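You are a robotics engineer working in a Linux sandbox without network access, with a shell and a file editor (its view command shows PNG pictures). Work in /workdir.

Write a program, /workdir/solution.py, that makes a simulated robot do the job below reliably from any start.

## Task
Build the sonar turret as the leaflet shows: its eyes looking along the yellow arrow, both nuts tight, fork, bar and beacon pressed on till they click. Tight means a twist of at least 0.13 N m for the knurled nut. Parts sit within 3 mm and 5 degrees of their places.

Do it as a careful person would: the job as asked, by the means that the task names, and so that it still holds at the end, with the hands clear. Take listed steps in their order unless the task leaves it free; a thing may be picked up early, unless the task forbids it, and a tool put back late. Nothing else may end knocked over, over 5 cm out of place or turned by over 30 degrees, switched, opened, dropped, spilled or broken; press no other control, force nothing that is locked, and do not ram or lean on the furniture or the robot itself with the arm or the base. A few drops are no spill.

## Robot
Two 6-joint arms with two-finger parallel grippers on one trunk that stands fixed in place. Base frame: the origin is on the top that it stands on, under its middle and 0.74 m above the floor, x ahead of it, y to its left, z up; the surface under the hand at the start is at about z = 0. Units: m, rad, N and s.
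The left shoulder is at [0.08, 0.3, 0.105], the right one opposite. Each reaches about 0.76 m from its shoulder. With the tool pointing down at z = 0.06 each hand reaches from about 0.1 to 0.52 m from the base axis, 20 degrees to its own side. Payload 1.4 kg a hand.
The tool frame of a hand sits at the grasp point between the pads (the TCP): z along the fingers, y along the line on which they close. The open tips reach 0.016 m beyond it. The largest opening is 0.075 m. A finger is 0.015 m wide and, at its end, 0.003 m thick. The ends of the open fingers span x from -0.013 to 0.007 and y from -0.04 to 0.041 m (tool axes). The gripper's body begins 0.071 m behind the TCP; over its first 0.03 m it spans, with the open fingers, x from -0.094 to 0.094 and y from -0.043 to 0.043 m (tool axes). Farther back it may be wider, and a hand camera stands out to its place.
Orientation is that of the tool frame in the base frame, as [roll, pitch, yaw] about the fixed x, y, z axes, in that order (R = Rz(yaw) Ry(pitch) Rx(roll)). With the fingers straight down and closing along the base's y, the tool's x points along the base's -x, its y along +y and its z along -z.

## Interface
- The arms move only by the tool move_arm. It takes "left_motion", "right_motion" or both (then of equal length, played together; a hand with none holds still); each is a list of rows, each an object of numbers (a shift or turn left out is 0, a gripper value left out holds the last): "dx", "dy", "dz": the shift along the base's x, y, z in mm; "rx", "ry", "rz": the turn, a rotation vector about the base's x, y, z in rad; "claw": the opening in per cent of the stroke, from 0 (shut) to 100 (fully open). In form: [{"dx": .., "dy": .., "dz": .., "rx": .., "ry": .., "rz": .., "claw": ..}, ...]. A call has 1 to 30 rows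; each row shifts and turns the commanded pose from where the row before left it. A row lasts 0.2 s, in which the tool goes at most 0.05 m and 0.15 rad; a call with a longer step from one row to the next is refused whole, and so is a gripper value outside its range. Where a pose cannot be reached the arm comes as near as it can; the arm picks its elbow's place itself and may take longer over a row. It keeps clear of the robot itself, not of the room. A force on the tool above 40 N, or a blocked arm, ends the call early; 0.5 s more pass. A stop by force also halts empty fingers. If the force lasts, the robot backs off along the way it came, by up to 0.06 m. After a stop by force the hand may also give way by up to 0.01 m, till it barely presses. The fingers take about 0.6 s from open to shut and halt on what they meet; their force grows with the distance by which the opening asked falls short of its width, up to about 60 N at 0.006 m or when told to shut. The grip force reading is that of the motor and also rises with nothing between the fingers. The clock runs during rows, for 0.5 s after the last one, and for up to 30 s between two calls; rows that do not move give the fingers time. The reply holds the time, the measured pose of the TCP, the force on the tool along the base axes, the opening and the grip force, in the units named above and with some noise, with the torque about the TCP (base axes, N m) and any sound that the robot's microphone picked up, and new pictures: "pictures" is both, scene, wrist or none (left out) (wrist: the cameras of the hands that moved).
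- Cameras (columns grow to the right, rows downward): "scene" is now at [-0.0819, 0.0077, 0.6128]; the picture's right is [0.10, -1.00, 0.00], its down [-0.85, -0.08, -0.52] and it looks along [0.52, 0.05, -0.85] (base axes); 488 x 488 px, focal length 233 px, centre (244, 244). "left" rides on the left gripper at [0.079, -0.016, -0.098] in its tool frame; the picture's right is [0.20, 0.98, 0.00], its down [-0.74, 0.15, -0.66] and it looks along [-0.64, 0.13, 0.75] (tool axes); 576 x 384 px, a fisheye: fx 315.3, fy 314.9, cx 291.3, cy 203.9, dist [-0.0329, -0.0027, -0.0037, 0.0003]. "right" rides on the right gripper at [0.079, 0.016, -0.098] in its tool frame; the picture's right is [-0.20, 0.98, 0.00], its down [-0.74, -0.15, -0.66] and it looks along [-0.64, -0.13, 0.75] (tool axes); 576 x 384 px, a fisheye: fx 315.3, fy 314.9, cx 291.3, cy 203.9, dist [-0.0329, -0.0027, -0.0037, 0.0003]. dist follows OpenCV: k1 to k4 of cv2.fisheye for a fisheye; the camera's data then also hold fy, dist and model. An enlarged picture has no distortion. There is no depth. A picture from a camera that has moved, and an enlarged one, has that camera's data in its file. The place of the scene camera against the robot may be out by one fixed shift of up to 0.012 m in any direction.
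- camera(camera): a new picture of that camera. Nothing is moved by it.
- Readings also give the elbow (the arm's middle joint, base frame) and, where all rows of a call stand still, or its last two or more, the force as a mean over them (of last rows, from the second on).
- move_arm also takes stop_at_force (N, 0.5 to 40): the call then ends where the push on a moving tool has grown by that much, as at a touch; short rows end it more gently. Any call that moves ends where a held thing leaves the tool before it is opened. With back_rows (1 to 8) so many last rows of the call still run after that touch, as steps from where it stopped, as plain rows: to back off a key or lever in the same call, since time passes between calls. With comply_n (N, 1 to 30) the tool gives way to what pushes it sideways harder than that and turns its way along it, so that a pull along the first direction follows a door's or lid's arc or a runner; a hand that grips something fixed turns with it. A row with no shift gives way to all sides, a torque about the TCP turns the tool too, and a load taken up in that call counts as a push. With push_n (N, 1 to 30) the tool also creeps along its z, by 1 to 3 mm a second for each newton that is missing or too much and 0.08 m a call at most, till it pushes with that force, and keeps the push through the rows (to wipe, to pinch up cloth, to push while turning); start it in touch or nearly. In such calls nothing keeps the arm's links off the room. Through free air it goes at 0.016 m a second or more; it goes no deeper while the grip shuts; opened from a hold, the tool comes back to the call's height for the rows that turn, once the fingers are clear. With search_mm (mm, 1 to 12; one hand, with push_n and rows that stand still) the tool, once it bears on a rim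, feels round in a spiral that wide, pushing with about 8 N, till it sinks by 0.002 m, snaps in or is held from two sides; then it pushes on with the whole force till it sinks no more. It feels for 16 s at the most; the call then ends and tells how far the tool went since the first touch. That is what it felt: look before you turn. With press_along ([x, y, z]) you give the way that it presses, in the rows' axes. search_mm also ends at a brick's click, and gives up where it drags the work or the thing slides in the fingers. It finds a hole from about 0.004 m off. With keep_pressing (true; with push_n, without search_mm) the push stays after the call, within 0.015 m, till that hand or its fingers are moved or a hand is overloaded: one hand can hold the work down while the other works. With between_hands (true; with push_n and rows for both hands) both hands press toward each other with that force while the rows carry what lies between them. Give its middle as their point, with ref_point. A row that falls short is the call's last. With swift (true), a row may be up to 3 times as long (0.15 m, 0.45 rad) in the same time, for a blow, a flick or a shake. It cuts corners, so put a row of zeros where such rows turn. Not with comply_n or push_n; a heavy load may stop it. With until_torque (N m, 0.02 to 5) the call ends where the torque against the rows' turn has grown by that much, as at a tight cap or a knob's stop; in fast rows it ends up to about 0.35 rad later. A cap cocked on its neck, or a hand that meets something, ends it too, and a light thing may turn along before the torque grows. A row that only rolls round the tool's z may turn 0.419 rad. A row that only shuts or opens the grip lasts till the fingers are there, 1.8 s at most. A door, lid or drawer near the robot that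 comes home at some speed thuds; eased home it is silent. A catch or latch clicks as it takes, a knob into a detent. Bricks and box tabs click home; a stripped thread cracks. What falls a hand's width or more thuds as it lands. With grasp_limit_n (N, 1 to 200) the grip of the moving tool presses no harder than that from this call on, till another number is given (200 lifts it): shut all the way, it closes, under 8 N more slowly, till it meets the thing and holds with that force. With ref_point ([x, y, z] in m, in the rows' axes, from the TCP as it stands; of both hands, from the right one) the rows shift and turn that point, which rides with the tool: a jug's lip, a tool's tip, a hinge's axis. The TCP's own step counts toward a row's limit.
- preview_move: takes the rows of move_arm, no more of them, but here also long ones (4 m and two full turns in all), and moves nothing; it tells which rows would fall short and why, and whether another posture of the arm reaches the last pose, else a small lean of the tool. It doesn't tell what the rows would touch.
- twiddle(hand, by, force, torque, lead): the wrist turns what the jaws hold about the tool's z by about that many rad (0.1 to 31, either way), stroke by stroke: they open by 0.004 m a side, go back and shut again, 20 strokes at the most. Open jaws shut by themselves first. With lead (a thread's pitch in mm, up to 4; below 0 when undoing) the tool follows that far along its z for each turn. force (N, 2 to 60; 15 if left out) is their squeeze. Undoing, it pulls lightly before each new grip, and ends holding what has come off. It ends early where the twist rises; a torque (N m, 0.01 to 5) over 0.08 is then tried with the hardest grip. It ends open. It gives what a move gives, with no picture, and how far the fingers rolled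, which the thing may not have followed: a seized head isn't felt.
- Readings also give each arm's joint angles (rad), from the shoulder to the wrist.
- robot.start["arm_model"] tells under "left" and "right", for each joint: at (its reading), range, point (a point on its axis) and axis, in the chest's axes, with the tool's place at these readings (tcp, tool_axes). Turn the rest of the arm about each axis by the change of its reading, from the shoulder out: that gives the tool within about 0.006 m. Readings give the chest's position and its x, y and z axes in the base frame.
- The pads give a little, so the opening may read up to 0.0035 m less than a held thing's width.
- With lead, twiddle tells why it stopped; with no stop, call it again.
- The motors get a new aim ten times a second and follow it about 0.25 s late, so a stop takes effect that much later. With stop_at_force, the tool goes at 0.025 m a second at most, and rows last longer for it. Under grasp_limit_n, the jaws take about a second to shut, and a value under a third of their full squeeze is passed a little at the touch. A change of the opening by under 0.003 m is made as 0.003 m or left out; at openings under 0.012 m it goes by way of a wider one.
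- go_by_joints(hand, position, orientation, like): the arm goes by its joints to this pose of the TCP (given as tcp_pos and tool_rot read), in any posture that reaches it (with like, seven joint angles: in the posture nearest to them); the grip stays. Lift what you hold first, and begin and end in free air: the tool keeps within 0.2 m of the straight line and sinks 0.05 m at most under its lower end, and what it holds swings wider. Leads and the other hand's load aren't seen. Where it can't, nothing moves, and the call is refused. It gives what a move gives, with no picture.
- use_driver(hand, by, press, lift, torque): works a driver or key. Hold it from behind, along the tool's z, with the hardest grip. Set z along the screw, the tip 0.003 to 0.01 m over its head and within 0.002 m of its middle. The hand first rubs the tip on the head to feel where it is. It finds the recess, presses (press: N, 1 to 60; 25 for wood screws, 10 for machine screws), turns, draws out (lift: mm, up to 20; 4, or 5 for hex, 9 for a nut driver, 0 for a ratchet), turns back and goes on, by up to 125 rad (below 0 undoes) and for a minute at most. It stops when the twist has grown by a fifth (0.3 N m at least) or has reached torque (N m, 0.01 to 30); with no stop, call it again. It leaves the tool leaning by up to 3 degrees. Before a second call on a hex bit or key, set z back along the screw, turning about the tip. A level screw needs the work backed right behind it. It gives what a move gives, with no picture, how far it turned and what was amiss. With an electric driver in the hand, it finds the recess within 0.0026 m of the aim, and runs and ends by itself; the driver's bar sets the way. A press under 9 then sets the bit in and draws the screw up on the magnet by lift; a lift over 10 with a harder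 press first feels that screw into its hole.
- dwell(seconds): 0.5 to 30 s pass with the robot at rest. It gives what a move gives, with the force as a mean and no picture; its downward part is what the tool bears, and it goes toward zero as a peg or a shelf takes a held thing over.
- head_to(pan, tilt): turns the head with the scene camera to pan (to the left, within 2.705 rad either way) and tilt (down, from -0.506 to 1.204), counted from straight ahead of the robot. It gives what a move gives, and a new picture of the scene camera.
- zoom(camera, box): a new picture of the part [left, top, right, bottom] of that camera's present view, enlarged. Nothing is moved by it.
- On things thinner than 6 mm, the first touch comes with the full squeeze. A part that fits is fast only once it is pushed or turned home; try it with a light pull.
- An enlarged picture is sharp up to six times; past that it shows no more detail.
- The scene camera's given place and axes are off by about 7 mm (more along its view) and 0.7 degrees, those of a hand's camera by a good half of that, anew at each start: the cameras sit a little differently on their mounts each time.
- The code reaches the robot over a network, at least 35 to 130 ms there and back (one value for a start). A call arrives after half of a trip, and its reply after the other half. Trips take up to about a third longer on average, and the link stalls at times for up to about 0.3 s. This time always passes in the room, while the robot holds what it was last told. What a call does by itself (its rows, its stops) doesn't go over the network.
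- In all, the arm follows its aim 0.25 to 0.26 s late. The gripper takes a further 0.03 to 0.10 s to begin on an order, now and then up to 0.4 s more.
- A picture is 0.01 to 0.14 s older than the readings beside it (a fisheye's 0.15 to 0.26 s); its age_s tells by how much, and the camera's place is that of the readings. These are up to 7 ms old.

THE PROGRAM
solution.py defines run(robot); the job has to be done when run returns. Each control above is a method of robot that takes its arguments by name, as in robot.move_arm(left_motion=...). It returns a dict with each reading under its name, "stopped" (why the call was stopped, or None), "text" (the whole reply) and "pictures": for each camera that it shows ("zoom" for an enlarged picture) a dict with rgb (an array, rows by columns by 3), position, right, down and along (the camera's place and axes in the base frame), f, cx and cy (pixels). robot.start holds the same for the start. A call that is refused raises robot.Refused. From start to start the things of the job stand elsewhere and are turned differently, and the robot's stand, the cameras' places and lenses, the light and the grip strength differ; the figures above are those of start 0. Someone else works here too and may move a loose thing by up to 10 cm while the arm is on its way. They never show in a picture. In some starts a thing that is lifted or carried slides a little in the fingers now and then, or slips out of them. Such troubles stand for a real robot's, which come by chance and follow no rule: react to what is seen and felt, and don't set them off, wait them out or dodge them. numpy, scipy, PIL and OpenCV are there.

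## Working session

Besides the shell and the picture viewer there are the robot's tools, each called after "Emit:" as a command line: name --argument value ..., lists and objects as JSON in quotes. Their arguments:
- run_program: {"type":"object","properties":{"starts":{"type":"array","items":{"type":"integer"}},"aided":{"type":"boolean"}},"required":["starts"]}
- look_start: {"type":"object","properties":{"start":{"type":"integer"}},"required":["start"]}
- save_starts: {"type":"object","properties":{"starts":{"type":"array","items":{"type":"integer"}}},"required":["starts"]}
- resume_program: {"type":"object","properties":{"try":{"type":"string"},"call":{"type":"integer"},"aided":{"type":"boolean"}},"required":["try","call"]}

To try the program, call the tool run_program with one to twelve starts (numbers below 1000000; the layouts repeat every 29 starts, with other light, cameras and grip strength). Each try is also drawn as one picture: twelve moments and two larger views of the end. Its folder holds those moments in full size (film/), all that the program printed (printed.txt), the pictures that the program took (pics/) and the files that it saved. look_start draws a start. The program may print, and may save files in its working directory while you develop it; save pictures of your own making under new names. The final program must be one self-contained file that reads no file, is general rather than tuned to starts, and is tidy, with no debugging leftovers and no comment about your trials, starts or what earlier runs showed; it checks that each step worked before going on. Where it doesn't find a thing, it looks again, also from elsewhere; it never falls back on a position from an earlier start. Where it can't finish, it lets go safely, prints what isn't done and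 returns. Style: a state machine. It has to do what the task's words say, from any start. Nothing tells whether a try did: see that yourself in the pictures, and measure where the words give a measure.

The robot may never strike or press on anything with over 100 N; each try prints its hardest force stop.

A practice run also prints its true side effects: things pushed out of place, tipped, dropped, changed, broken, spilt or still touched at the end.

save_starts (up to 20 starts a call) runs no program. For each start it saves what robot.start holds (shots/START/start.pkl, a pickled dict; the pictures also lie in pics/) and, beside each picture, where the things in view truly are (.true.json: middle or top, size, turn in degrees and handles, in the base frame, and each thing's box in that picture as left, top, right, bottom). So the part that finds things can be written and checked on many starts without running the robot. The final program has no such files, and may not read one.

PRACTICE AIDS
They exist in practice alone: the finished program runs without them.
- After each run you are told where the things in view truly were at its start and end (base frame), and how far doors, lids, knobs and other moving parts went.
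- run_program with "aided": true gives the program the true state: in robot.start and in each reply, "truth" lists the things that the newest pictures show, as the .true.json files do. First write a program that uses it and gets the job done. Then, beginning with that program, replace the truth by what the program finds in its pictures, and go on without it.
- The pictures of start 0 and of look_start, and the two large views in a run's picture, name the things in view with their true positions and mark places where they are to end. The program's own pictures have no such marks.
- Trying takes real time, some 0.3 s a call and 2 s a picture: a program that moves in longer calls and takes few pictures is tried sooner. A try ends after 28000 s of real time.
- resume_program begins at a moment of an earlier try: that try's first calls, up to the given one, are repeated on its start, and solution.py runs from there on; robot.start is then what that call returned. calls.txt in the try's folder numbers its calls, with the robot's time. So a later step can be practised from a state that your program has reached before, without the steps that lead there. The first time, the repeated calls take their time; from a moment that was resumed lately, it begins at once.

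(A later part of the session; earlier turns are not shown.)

```bash
mkdir -p /workdir/dev; cd /workdir/dev; cat > k0.py <<'E'
import pickle,numpy as np
from scipy.spatial.transform import Rotation as Rot
np.set_printoptions(precision=4,suppress=True,linewidth=160)
for s in (0,2,23):
  d=pickle.load(open(f'../shots/{s}/start.pkl','rb'))
  for h in ('left','right'):
    m=d['arm_model'][h]
    idx=[0,1,3,4,5,6]
    q=np.array(m['at'])[idx];P=np.array(m['point'])[idx];A=np.array(m['axis'])[idx]
    A/=np.linalg.norm(A,axis=1)[:,None]
    T=np.eye(4);T[:3,:3]=np.array(m['tool_axes']).T;T[:3,3]=m['tcp']
    q0=np.array([0,0,np.pi/2,0,np.pi/2,0])
    M=np.eye(4);out=[]
    for i in range(6):
        out.append((M[:3,:3]@P[i]+M[:3,3],M[:3,:3]@A[i]))
        R=Rot.from_rotvec(A[i]*(q0[i]-q[i])).as_matrix();E=np.eye(4);E[:3,:3]=R;E[:3,3]=P[i]-R@P[i]
        M=M@E
    if s==0:
        for o in out:print(o)
    print(h,(M@T)[:3])
E
python3 k0.py
```

```text
(array([ 0.06  ,  0.3   , -0.0409]), array([ 0.,  0., -1.]))
(array([0.08  , 0.2999, 0.    ]), array([0., 1., 0.]))
(array([0.08 , 0.3  , 0.264]), array([ 0.,  1., -0.]))
(array([0.325 , 0.2999, 0.324 ]), array([0., 1., 0.]))
(array([0.3989, 0.3   , 0.3635]), array([-0.0001, -0.    ,  1.    ]))
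(array([0.4342, 0.3   , 0.3241]), array([-1., -0., -0.]))
left [[-0.      0.      1.      0.5653]
 [ 0.      1.      0.      0.3   ]
 [-1.      0.0001  0.      0.2801]]
(array([ 0.06  , -0.3   , -0.0409]), array([0., 0., 1.]))
(array([ 0.08, -0.3 ,  0.  ]), array([-0.,  1.,  0.]))
(array([ 0.08  , -0.2999,  0.2641]), array([-0.,  1., -0.]))
(array([ 0.325, -0.3  ,  0.324]), array([-0.,  1.,  0.]))
(array([ 0.399 , -0.3   ,  0.3635]), array([-0., -0., -1.]))
(array([ 0.4343, -0.3   ,  0.3241]), array([ 1.,  0., -0.]))
right [[ 0.      0.0001  1.0001  0.5653]
 [-0.      1.      0.     -0.3001]
 [-1.      0.     -0.      0.28  ]]
left [[ 0.0001  0.0002  1.      0.5654]
 [-0.0001  1.     -0.0002  0.3   ]
 [-1.     -0.0001  0.0001  0.2801]]
right [[ 0.      0.0001  1.      0.5653]
 [-0.      1.     -0.     -0.3   ]
 [-1.     -0.      0.      0.2801]]
left [[ 0.     -0.0001  1.      0.5653]
 [-0.0001  1.     -0.      0.3   ]
 [-1.     -0.0001  0.      0.28  ]]
right [[ 0.      0.0001  1.      0.5653]
 [-0.0001  1.     -0.     -0.3   ]
 [-1.     -0.0001 -0.      0.28  ]]
```

```bash
cd /workdir/dev; cat > lib0.py <<'E'
import numpy as np, pickle
from scipy.spatial.transform import Rotation as Rot
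np.set_printoptions(precision=4,suppress=True,linewidth=160)
def rx(a): c,s=np.cos(a),np.sin(a); return np.array([[1,0,0],[0,c,-s],[0,s,c]])
def ry(a): c,s=np.cos(a),np.sin(a); return np.array([[c,0,s],[0,1,0],[-s,0,c]])
def rz(a): c,s=np.cos(a),np.sin(a); return np.array([[c,-s,0],[s,c,0],[0,0,1]])
def pose(R=None,p=(0,0,0)):
    T=np.eye(4)
    if R is not None:T[:3,:3]=R
    T[:3,3]=p;return T
def inv(T): return pose(T[:3,:3].T,-T[:3,:3].T@T[:3,3])
def rotvec(R): return Rot.from_matrix(R).as_rotvec()
def exp3(v): return Rot.from_rotvec(v).as_matrix()
def unit(v): v=np.asarray(v,float); return v/np.linalg.norm(v)
SIDE={'left':1,'right':-1}
LO=np.array([-2.583,-1.536,0.035,-1.536,0.035,-2.059]);HI=np.array([3.019,2.059,3.054,1.536,3.107,2.059])
TOOL=pose(np.array([[0,0,1.],[0,1,0],[-1,0,0]]),(0.1664,0,-0.044))
L1=0.264;L2=np.hypot(.245,.06);A2=np.arctan2(.06,.245);L3=0.074
def fk(h,q):
    s=SIDE[h]
    T=pose(rz(-s*q[0]),(0.06,0.3*s,0.105))@pose(ry(q[1]),(0.02,0,0))@pose(ry(q[2]-np.pi/2),(0,0,L1))@pose(ry(q[3]),(.245,0,.06))
    return T@pose(rz(s*(q[4]-np.pi/2)),(L3,0,0))@pose(rx(-s*q[5]))@TOOL
def ik(h,T):
    s=SIDE[h];W=T@inv(TOOL);d=W[:3,3]-(0.06,0.3*s,0.105);out=[]
    az=np.arctan2(d[1],d[0]);R=rz(-az)@W[:3,:3];x=R[:,0]
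    phi=np.arctan2(-x[2],x[0]);b=np.arcsin(np.clip(x[1],-1,1))
    Rr=(ry(phi)@rz(b)).T@R;roll=np.arctan2(Rr[2,1],Rr[1,1])
    r=np.hypot(d[0],d[1])-0.02-L3*np.cos(phi);z=d[2]+L3*np.sin(phi)
    D=np.hypot(r,z);c=(D*D-L1*L1-L2*L2)/(2*L1*L2)
    if abs(c)>1:return None
    e=np.arccos(c)
    q1=np.arctan2(r,z)-np.arctan2(L2*np.sin(e),L1+L2*np.cos(e));q2=e+A2
    q3=(phi-q1-(q2-np.pi/2)+np.pi)%(2*np.pi)-np.pi
    return np.array([-s*az,q1,q2,q3,np.pi/2+s*b,-s*roll])
def margin(h,T):
    q=ik(h,T)
    return -1 if q is None else min((q-LO).min(),(HI-q).min())
def tcp(r,h): return pose(Rot.from_euler('xyz',r[h+'_tool_rot']).as_matrix(),r[h+'_tcp_pos'])
def joints(r,h): return np.array(r[h+'_joint angles'])[[0,1,3,4,5,6]]
def campose(p): return pose(np.array([p['right'],p['down'],p['along']]).T,p['position'])
def CAM(h):
    s=SIDE[h]
    R=np.array([[0.2*s,.98,0],[-.74,.15*s,-.66],[-.64,.13*s,.75]]).T
    u,_,v=np.linalg.svd(R)
    return pose(u@v,(0.079,-0.016*s,-0.098))
class Bot:
    def __init__(s,robot):
        s.robot=robot;s.r=robot.start;s.cmd={h:tcp(s.r,h) for h in SIDE}
    def go(s,h,T,claw=None,step=0.04,astep=0.12,**kw):
        A=s.cmd[h];dp=T[:3,3]-A[:3,3];dr=rotvec(T[:3,:3]@A[:3,:3].T)
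        n=max(1,int(np.ceil(max(np.linalg.norm(dp)/step,np.linalg.norm(dr)/astep))))
        row=dict(zip(('dx','dy','dz','rx','ry','rz'),map(float,np.r_[dp*1000/n,dr/n])))
        if claw is not None:row['claw']=claw
        while n>0:
            s.r=s.robot.move_arm(**{h+'_motion':[row]*min(n,30)},**kw);n-=30
        s.cmd[h]=T
        return s.r
    def gj(s,h,T):
        q=ik(h,T)
        s.r=s.robot.go_by_joints(hand=h,position=T[:3,3].tolist(),orientation=Rot.from_matrix(T[:3,:3]).as_euler('xyz').tolist(),like=np.insert(q,2,0).tolist())
        s.cmd[h]=T
        return s.r
if __name__=='__main__':
    for s in (0,2,23):
        d=pickle.load(open(f'../shots/{s}/start.pkl','rb'))
        for h in SIDE:
            q=joints(d,h);T=tcp(d,h)
            print(q,ik(h,T),fk(h,q)[:3,3]-T[:3,3]);print((inv(T)@campose(d['pictures'][h]))[:3].ravel())
    q=np.array([.3,.2,1.3,.5,1.,.7])
    for h in SIDE: print(ik(h,fk(h,q)))
    for tilt in (-45,-30,-15,0,15,30,45,60,90):
        print('tilt',tilt)
        for z in (0.01,0.06,0.1,0.15,0.2,0.25):
            ok=[r for r in np.arange(0,0.8,0.01) if margin('left',pose(ry(np.radians(-tilt))@np.diag([-1,1,-1]),(0.06+r,0.3,z)))>0.03]
            print('  ',z,(round(min(ok),2),round(max(ok),2)) if ok else None,end='')
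        print()
E
python3 lib0.py | sed 's/np.float64//g'
```

```text
[0.007 0.452 1.274 1.436 1.566 0.005] [0.0063 0.4524 1.2745 1.4357 1.5651 0.0048] [ 0.     -0.0001  0.0002]
[ 0.2035 -0.7389 -0.6424  0.0776  0.9791  0.1544  0.1324 -0.0159  0.0013 -0.6559  0.7549 -0.0975]
[ 0.009 -0.361  1.925  1.079  1.569 -0.007] [ 0.0078 -0.3616  1.9248  1.0774  1.5687 -0.0068] [-0.0004  0.0002 -0.0003]
[-0.2014 -0.739  -0.643   0.0781  0.9794 -0.151  -0.1334  0.0167  0.0014 -0.6565  0.7542 -0.0978]
[0.007 0.449 1.325 1.395 1.569 0.005] [0.0063 0.4481 1.3259 1.3936 1.569  0.0068] [-0.0001 -0.0002 -0.    ]
[ 0.2027 -0.7394 -0.6421  0.078   0.9792  0.1529  0.133  -0.017  -0.0002 -0.6557  0.755  -0.0975]
[0.007 0.461 1.281 1.431 1.567 0.007] [0.0065 0.4604 1.2811 1.4311 1.567  0.0081] [ 0.      0.0001 -0.0002]
[-0.2013 -0.739  -0.643   0.0781  0.9795 -0.1519 -0.1321  0.0155 -0.     -0.6565  0.7544 -0.098 ]
[0.007 0.452 1.299 1.41  1.569 0.007] [0.0069 0.4508 1.2987 1.4091 1.5691 0.0063] [-0.0003 -0.0001 -0.0004]
[ 0.2038 -0.7383 -0.6429  0.0792  0.979   0.1535  0.134  -0.0158 -0.0002 -0.6568  0.7542 -0.0974]
[0.    0.084 1.737 1.34  1.566 0.002] [-0.      0.085   1.7356  1.342   1.5652  0.0016] [ 0.0001 -0.0001 -0.0002]
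[-0.2032 -0.7374 -0.6442  0.0792  0.9792 -0.1529 -0.1336  0.0167  0.     -0.6579  0.7532 -0.0978]
[0.3 0.2 1.3 0.5 1.  0.7]
[0.3 0.2 1.3 0.5 1.  0.7]
tilt -45
   0.01 ((0.0), (0.21))   0.06 ((0.0), (0.13))   0.1 None   0.15 None   0.2 None   0.25 None
tilt -30
   0.01 ((0.0), (0.29))   0.06 ((0.0), (0.23))   0.1 None   0.15 None   0.2 None   0.25 None
tilt -15
   0.01 ((0.0), (0.38))   0.06 ((0.0), (0.34))   0.1 ((0.06), (0.28))   0.15 None   0.2 None   0.25 None
tilt 0
   0.01 ((0.0), (0.46))   0.06 ((0.01), (0.44))   0.1 ((0.05), (0.4))   0.15 ((0.12), (0.33))   0.2 None   0.25 None
tilt 15
   0.01 ((0.01), (0.53))   0.06 ((0.03), (0.51))   0.1 ((0.04), (0.49))   0.15 ((0.08), (0.45))   0.2 ((0.15), (0.39))   0.25 None
tilt 30
   0.01 ((0.07), (0.6))   0.06 ((0.05), (0.58))   0.1 ((0.05), (0.56))   0.15 ((0.06), (0.53))   0.2 ((0.09), (0.5))   0.25 ((0.14), (0.45))
tilt 45
   0.01 ((0.14), (0.66))   0.06 ((0.11), (0.65))   0.1 ((0.09), (0.63))   0.15 ((0.09), (0.61))   0.2 ((0.09), (0.58))   0.25 ((0.09), (0.54))
tilt 60
   0.01 ((0.28), (0.71))   0.06 ((0.18), (0.7))   0.1 ((0.16), (0.69))   0.15 ((0.13), (0.68))   0.2 ((0.13), (0.65))   0.25 ((0.13), (0.62))
tilt 90
   0.01 ((0.52), (0.77))   0.06 ((0.45), (0.77))   0.1 ((0.35), (0.77))   0.15 ((0.29), (0.76))   0.2 ((0.22), (0.75))   0.25 ((0.19), (0.74))
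```

```bash
cd /workdir/dev; cat >> lib0.py <<'E'
def project(p,X):
    d=(np.asarray(X)-p['position'])@np.array([p['right'],p['down'],p['along']]).T
    if 'dist' in p:
        r=np.hypot(d[0],d[1]);t=np.arctan2(r,d[2]);k=p['dist'];td=t*(1+k[0]*t**2+k[1]*t**4+k[2]*t**6+k[3]*t**8)
        return np.array([p['cx']+p['f']*td*d[0]/r,p['cy']+p['fy']*td*d[1]/r])
    return np.array([p['cx']+p['f']*d[0]/d[2],p['cy']+p['f']*d[1]/d[2]])
GP=np.array([[0,.04,.016],[0,-.04,.016],[.094,.043,-.071],[.094,-.043,-.071],[-.094,.043,-.071],[-.094,-.043,-.071],[.1,0,-.1]])
def lookpose(h,P,az,el,d,zmin=0.075,off=0.3):
    v=-np.array([np.cos(az)*np.cos(el),np.sin(az)*np.cos(el),np.sin(el)])
    best=None
    for roll in np.arange(0,2*np.pi,0.1):
        x=unit(np.cross(v,[np.cos(az+1),np.sin(az+1),0.3]));R=np.array([x,np.cross(v,x),v]).T@rz(roll)@rx(-off)
        T=pose(R,np.array(P)-d*v)@inv(CAM(h))
        m=margin(h,T);z=(GP@T[2,:3]+T[2,3]).min()
        if m>0.05 and z>zmin:
            sc=min(m,0.4)-0.1*abs(ik(h,T)[5])
            if best is None or sc>best[0]:best=(sc,T)
    return None if best is None else best[1]
E
cd ..; cat > solution.py <<'E'
import sys;sys.path.insert(0,'/workdir/dev')
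from lib0 import *
def run(robot):
    b=Bot(robot);h='left'
    th={t['name']:t for t in robot.start['truth']}
    b.go(h,pose(ry(-0.5)@np.diag([-1,1,-1]),(0.36,0.3,0.2)))
    for name,d,w in (('turret foot',0.22,300),('blue pan servo',0.18,170),('clamp plate',0.2,240),('sensor fork',0.18,170),('sonar sensor',0.18,150),('red beacon',0.18,120)):
        P=th[name]['centre'];a0=np.arctan2(0.3-P[1],0.06-P[0])
        for da,el in ((0,1.45),(0,0.8),(-1,0.8),(1,0.8)):
            T=lookpose(h,P,a0+da,el,d,zmin=0.09)
            if T is None: print(name,da,el,'none');continue
            try:b.gj(h,T)
            except robot.Refused as e: print(e);continue
            robot.dwell(seconds=0.5)
            p=robot.camera(camera=h)['pictures'][h];u,v=project(p,P)
            r=robot.zoom(camera=h,box=[max(0,int(u-w/2)),max(0,int(v-w/3)),int(u+w/2),int(v+w/3)])
            z=r['pictures']['zoom'];print(name,da,el,z['rgb'].shape,z['f'],z['cx'],z['cy'],b.r['stopped'])
E
```

```text
(no output)
```

Emit:
run_program --starts '[0]' --aided true

```text
start 0: the program ran to its end; ended at 12 s after 17 calls; force stops 0; side effects: none; picture: runs/006_start0/film.png
truly, at the start (base frame, m): turret foot middle [0.309, 0.108, 0.041], turned -135.0 degrees; blue pan servo middle [0.407, 0.284, 0.034], turned -52.0 degrees; clamp plate middle [0.458, 0.186, 0.025], turned -135.0 degrees; sonar sensor middle [0.219, 0.067, 0.019], turned 166.0 degrees; knurled nut middle [0.53, 0.24, 0.017], turned 31.0 degrees; knurled nut middle [0.447, 0.11, 0.017], turned 5.0 degrees; sensor fork middle [0.277, 0.212, 0.016], turned -152.0 degrees; top bar middle [0.267, -0.132, 0.019], turned -144.0 degrees; red beacon middle [0.198, 0.228, 0.009], turned -177.0 degrees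; turret parts board middle [0.341, 0.077, 0.013], turned -135.0 degrees; leaflet middle [0.504, -0.087, 0.133], turned -135.0 degrees; teal club t-shirt middle [0.695, 0.439, 0.043], its own corners (two of the hem, then the upper outer ends) [[0.779, 0.532, 0.009], [0.692, 0.413, 0.002], [0.69, 0.582, 0.003], [0.797, 0.453, 0.001]], the middle of its top edge [0.583, 0.367, 0.011], 13% lying open
truly, at the end (base frame, m): turret foot middle [0.309, 0.108, 0.041], turned -135.0 degrees; blue pan servo middle [0.407, 0.284, 0.034], turned -52.0 degrees; clamp plate middle [0.458, 0.186, 0.025], turned -135.0 degrees; sonar sensor middle [0.219, 0.067, 0.019], turned 166.0 degrees; knurled nut middle [0.53, 0.24, 0.017], turned 31.0 degrees; knurled nut middle [0.447, 0.11, 0.017], turned 5.0 degrees; sensor fork middle [0.277, 0.212, 0.016], turned -152.0 degrees; top bar middle [0.267, -0.132, 0.019], turned -144.0 degrees; red beacon middle [0.198, 0.228, 0.009], turned -177.0 degrees; turret parts board middle [0.341, 0.077, 0.013], turned -135.0 degrees; leaflet middle [0.504, -0.087, 0.133], turned -135.0 degrees
turret foot 0 1.45 (576, 576, 3) 457.7 276.5 476.1 None
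turret foot 0 0.8 (576, 576, 3) 459.8 293.3 471.8 None
turret foot -1 0.8 (576, 576, 3) 463.9 291.0 464.3 None
turret foot 1 0.8 (576, 576, 3) 461.8 298.1 468.8 None
blue pan servo 0 1.45 none
blue pan servo 0 0.8 none
blue pan servo -1 0.8 none
blue pan servo 1 0.8 none
clamp plate 0 1.45 none
clamp plate 0 0.8 none
clamp plate -1 0.8 none
clamp plate 1 0.8 none
sensor fork 0 1.45 none
sensor fork 0 0.8 none
sensor fork -1 0.8 none
sensor fork 1 0.8 none
sonar sensor 0 1.45 none
sonar sensor 0 0.8 none
sonar sensor -1 0.8 none
sonar sensor 1 0.8 none
red beacon 0 1.45 none
red beacon 0 0.8 none
red beacon -1 0.8 none
red beacon 1 0.8 none
```

```bash
cd /workdir; ls runs/006_start0/pics; cat runs/006_start0/pics/002_zoom.json; cat runs/006_start0/pics/001_left.json; cat runs/006_start0/calls.txt | head -8; cat > dev/mont.py <<'E'
import sys,cv2,numpy as np
def mont(files,out,cols=3,size=None):
    ims=[cv2.imread(f) if isinstance(f,str) else f for f in files]
    if size: ims=[cv2.resize(i,(size,int(size*i.shape[0]/i.shape[1])),interpolation=cv2.INTER_AREA) for i in ims]
    H=max(i.shape[0] for i in ims);W=max(i.shape[1] for i in ims)
    rows=(len(ims)+cols-1)//cols
    M=np.zeros((rows*H,cols*W,3),np.uint8)
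    for k,i in enumerate(ims):
        i=i.copy()
        if isinstance(files[k],str): cv2.putText(i,files[k].split('/')[-1][:-4],(3,14),0,0.5,(0,255,255),1)
        M[k//cols*H:k//cols*H+i.shape[0],k%cols*W:k%cols*W+i.shape[1]]=i
    cv2.imwrite(out,M)
if __name__=='__main__':
    mont(sys.argv[4:],sys.argv[1],int(sys.argv[2]),int(sys.argv[3]) or None)
E
python3 dev/mont.py pics/m.png 2 0 runs/006_start0/pics/00[12]_*.png runs/006_start0/pics/00[34]_*.png
```

```text
000_left.json
000_left.png
000_right.json
000_right.png
000_scene.json
000_scene.png
004_left.json
004_left.png
005_zoom.json
005_zoom.png
009_left.json
009_left.png
010_zoom.json
010_zoom.png
013_left.json
013_left.png
014_zoom.json
014_zoom.png
018_left.json
018_left.png
019_zoom.json
019_zoom.png
1 1.6 s move_arm
2 2.8 s go_by_joints
3 3.8 s dwell
4 3.9 s camera
5 3.9 s zoom
6 5.1 s go_by_joints
7 6.2 s dwell
8 6.2 s cameracat: runs/006_start0/pics/002_zoom.json: No such file or directory
cat: runs/006_start0/pics/001_left.json: No such file or directory
[ WARN:0@0.013] global loadsave.cpp:275 findDecoder imread_('runs/006_start0/pics/00[12]_*.png'): can't open/read file: check file path/integrity
Traceback (most recent call last):
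  File "/workdir/dev/mont.py", line 14, in <module>
    mont(sys.argv[4:],sys.argv[1],int(sys.argv[2]),int(sys.argv[3]) or None)
    ~~~~^^^^^^^^^^^^^^^^^^^^^^^^^^^^^^^^^^^^^^^^^^^^^^^^^^^^^^^^^^^^^^^^^^^^
  File "/workdir/dev/mont.py", line 5, in mont
    H=max(i.shape[0] for i in ims);W=max(i.shape[1] for i in ims)
  File "/workdir/dev/mont.py", line 5, in <genexpr>
    H=max(i.shape[0] for i in ims);W=max(i.shape[1] for i in ims)
          ^^^^^^^
AttributeError: 'NoneType' object has no attribute 'shape'
```

View /workdir/pics/m.png

```text
The path /workdir/pics/m.png does not exist. Please provide a valid path.
```

```bash
cd /workdir; cat runs/006_start0/pics/005_zoom.json; cat runs/006_start0/pics/004_left.json; python3 dev/mont.py pics/m.png 2 0 runs/006_start0/pics/00[45]_*.png runs/006_start0/pics/{009,010}_*.png
```

```text
{"position": [0.2901, 0.1253, 0.26], "right": [-0.9733, 0.1983, -0.115], "down": [0.166, 0.9557, 0.2428], "along": [0.1581, 0.2172, -0.9633], "f": 457.7, "cx": 276.5, "cy": 476.1, "age_s": 0.197}{"position": [0.2901, 0.1253, 0.26], "right": [-0.9733, 0.1983, -0.115], "down": [0.166, 0.9557, 0.2428], "along": [0.1581, 0.2172, -0.9633], "f": 315.3, "cx": 291.3, "cy": 203.9, "fy": 314.9, "dist": [-0.0329, -0.0027, -0.0037, 0.0003], "model": "fisheye", "age_s": 0.181}
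```

View /workdir/pics/m.png

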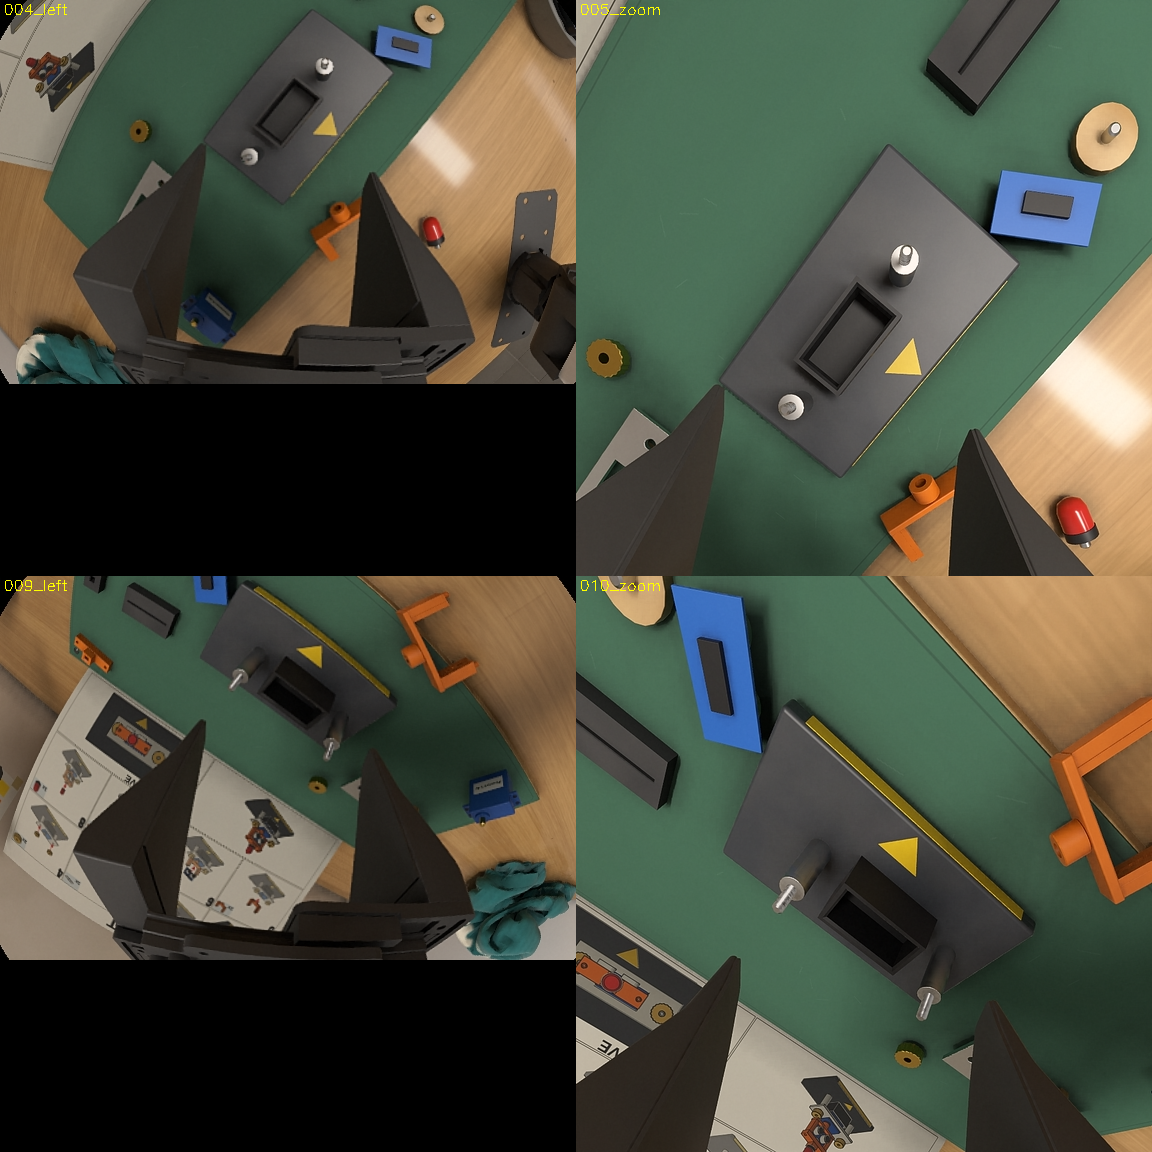

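```bash
cd /workdir; cat > solution.py <<'E'
import sys;sys.path.insert(0,'/workdir/dev')
from lib0 import *
import cv2
def centre(p,P,name):
    uv=project(p,P)
    hsv=cv2.cvtColor(p['rgb'],cv2.COLOR_RGB2HSV).astype(int);H,S,V=hsv[...,0],hsv[...,1],hsv[...,2]
    if 'servo' in name or 'sonar' in name:m=(H>100)&(H<125)&(S>120)&(V>30)
    elif 'fork' in name or 'bar' in name:m=(H>5)&(H<16)&(S>175)&(V>60)
    elif 'beacon' in name:m=((H<4)|(H>172))&(S>150)&(V>60)
    elif 'nut' in name:m=(H>16)&(H<32)&(S>150)&(V>40)
    else:return uv
    n,lab,st,c=cv2.connectedComponentsWithStats(m.astype(np.uint8))
    ks=[k for k in range(1,n) if st[k,4]>40 and np.linalg.norm(c[k]-uv)<60]
    if not ks:return uv
    k=min(ks,key=lambda k:np.linalg.norm(c[k]-uv))
    return st[k,:2]+st[k,2:4]/2
def run(robot):
    b=Bot(robot);h='left'
    th={t['name']:t for t in robot.start['truth']}
    b.go(h,pose(ry(-0.5)@np.diag([-1,1,-1]),(0.36,0.3,0.2)))
    for name,d,w in (('turret foot',0.2,200),('blue pan servo',0.2,120),('clamp plate',0.22,190),('sensor fork',0.2,120),('sonar sensor',0.2,100),('red beacon',0.2,80),('knurled nut',0.2,70)):
        P=th[name]['centre'];a0=np.arctan2(0.3-P[1],0.06-P[0])
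        for da,el in ((0,1.5),(0,0.65),(-1.3,0.65),(1.3,0.65),(3.14,1.0)):
            for dd in (0,0.02,0.04,0.06):
                T=lookpose(h,P,a0+da,el,d+dd,zmin=0.08)
                if T is not None:break
            if T is None: print(name,da,el,'none');continue
            try:b.gj(h,T)
            except robot.Refused as e: print(e);continue
            p=robot.move_arm(left_motion=[{}],pictures='wrist')['pictures'][h];u,v=centre(p,P,name)
            ww=w*d/(d+dd)
            r=robot.zoom(camera=h,box=[max(0,int(u-ww/2)),max(0,int(v-ww/2)),int(u+ww/2),int(v+ww/2)])
            z=r['pictures']['zoom'];print(name,da,el,dd,z['f'],b.r['stopped'])
E
```

```text
(no output)
```

Emit:
run_program --starts '[0]' --aided true

```text
start 0: the program ran to its end; ended at 59 s after 75 calls; force stops 0; side effects: none; picture: runs/007_start0/film.png
truly, at the start (base frame, m): turret foot middle [0.309, 0.108, 0.041], turned -135.0 degrees; blue pan servo middle [0.407, 0.284, 0.034], turned -52.0 degrees; clamp plate middle [0.458, 0.186, 0.025], turned -135.0 degrees; sonar sensor middle [0.219, 0.067, 0.019], turned 166.0 degrees; knurled nut middle [0.53, 0.24, 0.017], turned 31.0 degrees; knurled nut middle [0.447, 0.11, 0.017], turned 5.0 degrees; sensor fork middle [0.277, 0.212, 0.016], turned -152.0 degrees; top bar middle [0.267, -0.132, 0.019], turned -144.0 degrees; red beacon middle [0.198, 0.228, 0.009], turned -177.0 degrees; turret parts board middle [0.341, 0.077, 0.013], turned -135.0 degrees; leaflet middle [0.504, -0.087, 0.133], turned -135.0 degrees; teal club t-shirt middle [0.695, 0.439, 0.043], its own corners (two of the hem, then the upper outer ends) [[0.779, 0.532, 0.009], [0.692, 0.413, 0.002], [0.69, 0.582,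 0.003], [0.797, 0.453, 0.001]], the middle of its top edge [0.583, 0.367, 0.011], 13% lying open
truly, at the end (base frame, m): turret foot middle [0.309, 0.108, 0.041], turned -135.0 degrees; blue pan servo middle [0.407, 0.284, 0.034], turned -52.0 degrees; clamp plate middle [0.458, 0.186, 0.025], turned -135.0 degrees; sonar sensor middle [0.219, 0.067, 0.019], turned 166.0 degrees; knurled nut middle [0.53, 0.24, 0.017], turned 31.0 degrees; knurled nut middle [0.447, 0.11, 0.017], turned 5.0 degrees; sensor fork middle [0.277, 0.212, 0.016], turned -152.0 degrees; top bar middle [0.267, -0.132, 0.019], turned -144.0 degrees; red beacon middle [0.198, 0.228, 0.009], turned -177.0 degrees; turret parts board middle [0.341, 0.077, 0.013], turned -135.0 degrees; leaflet middle [0.504, -0.087, 0.133], turned -135.0 degrees
turret foot 0 1.5 0 730.9 None
turret foot 0 0.65 0 738.0 None
turret foot -1.3 0.65 0 739.3 None
turret foot 1.3 0.65 0 739.3 None
turret foot 3.14 1.0 none
blue pan servo 0 1.5 0 1294.4 None
blue pan servo 0 0.65 0 1304.9 None
blue pan servo -1.3 0.65 0 1298.3 None
blue pan servo 1.3 0.65 0 1281.5 None
blue pan servo 3.14 1.0 none
clamp plate 0 1.5 0 785.6 None
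clamp plate 0 0.65 0 785.6 None
clamp plate -1.3 0.65 0 786.1 None
clamp plate 1.3 0.65 0 790.4 None
clamp plate 3.14 1.0 none
sensor fork 0 1.5 0.02 1419.9 None
it found no way there; nothing moved
sensor fork -1.3 0.65 0.02 1427.8 None
sensor fork 1.3 0.65 0.02 1412.1 None
sensor fork 3.14 1.0 none
sonar sensor 0 1.5 0 1625.8 None
sonar sensor 0 0.65 0.02 1810.7 None
sonar sensor -1.3 0.65 0.02 1805.6 None
sonar sensor 1.3 0.65 0.02 1737.5 None
sonar sensor 3.14 1.0 none
red beacon 0 1.5 0.02 2148.7 None
it found no way there; nothing moved
red beacon -1.3 0.65 none
red beacon 1.3 0.65 none
red beacon 3.14 1.0 none
knurled nut 0 1.5 0.02 2148.7 None
knurled nut 0 0.65 0.02 2148.7 None
knurled nut -1.3 0.65 0.02 2148.7 None
knurled nut 1.3 0.65 0.02 2148.7 None
knurled nut 3.14 1.0 none
```

```bash
cd /workdir; Z=($(ls runs/007_start0/pics/*zoom.png)); python3 dev/mont.py pics/m1.png 2 0 ${Z[@]:0:4}; python3 dev/mont.py pics/m2.png 2 0 ${Z[@]:4:4};python3 dev/mont.py pics/m3.png 2 0 ${Z[@]:8:4}; python3 dev/mont.py pics/m4.png 3 0 ${Z[@]:12:6};  python3 dev/mont.py pics/m5.png 3 0 ${Z[@]:18:6}
```

```text
(no output)
```

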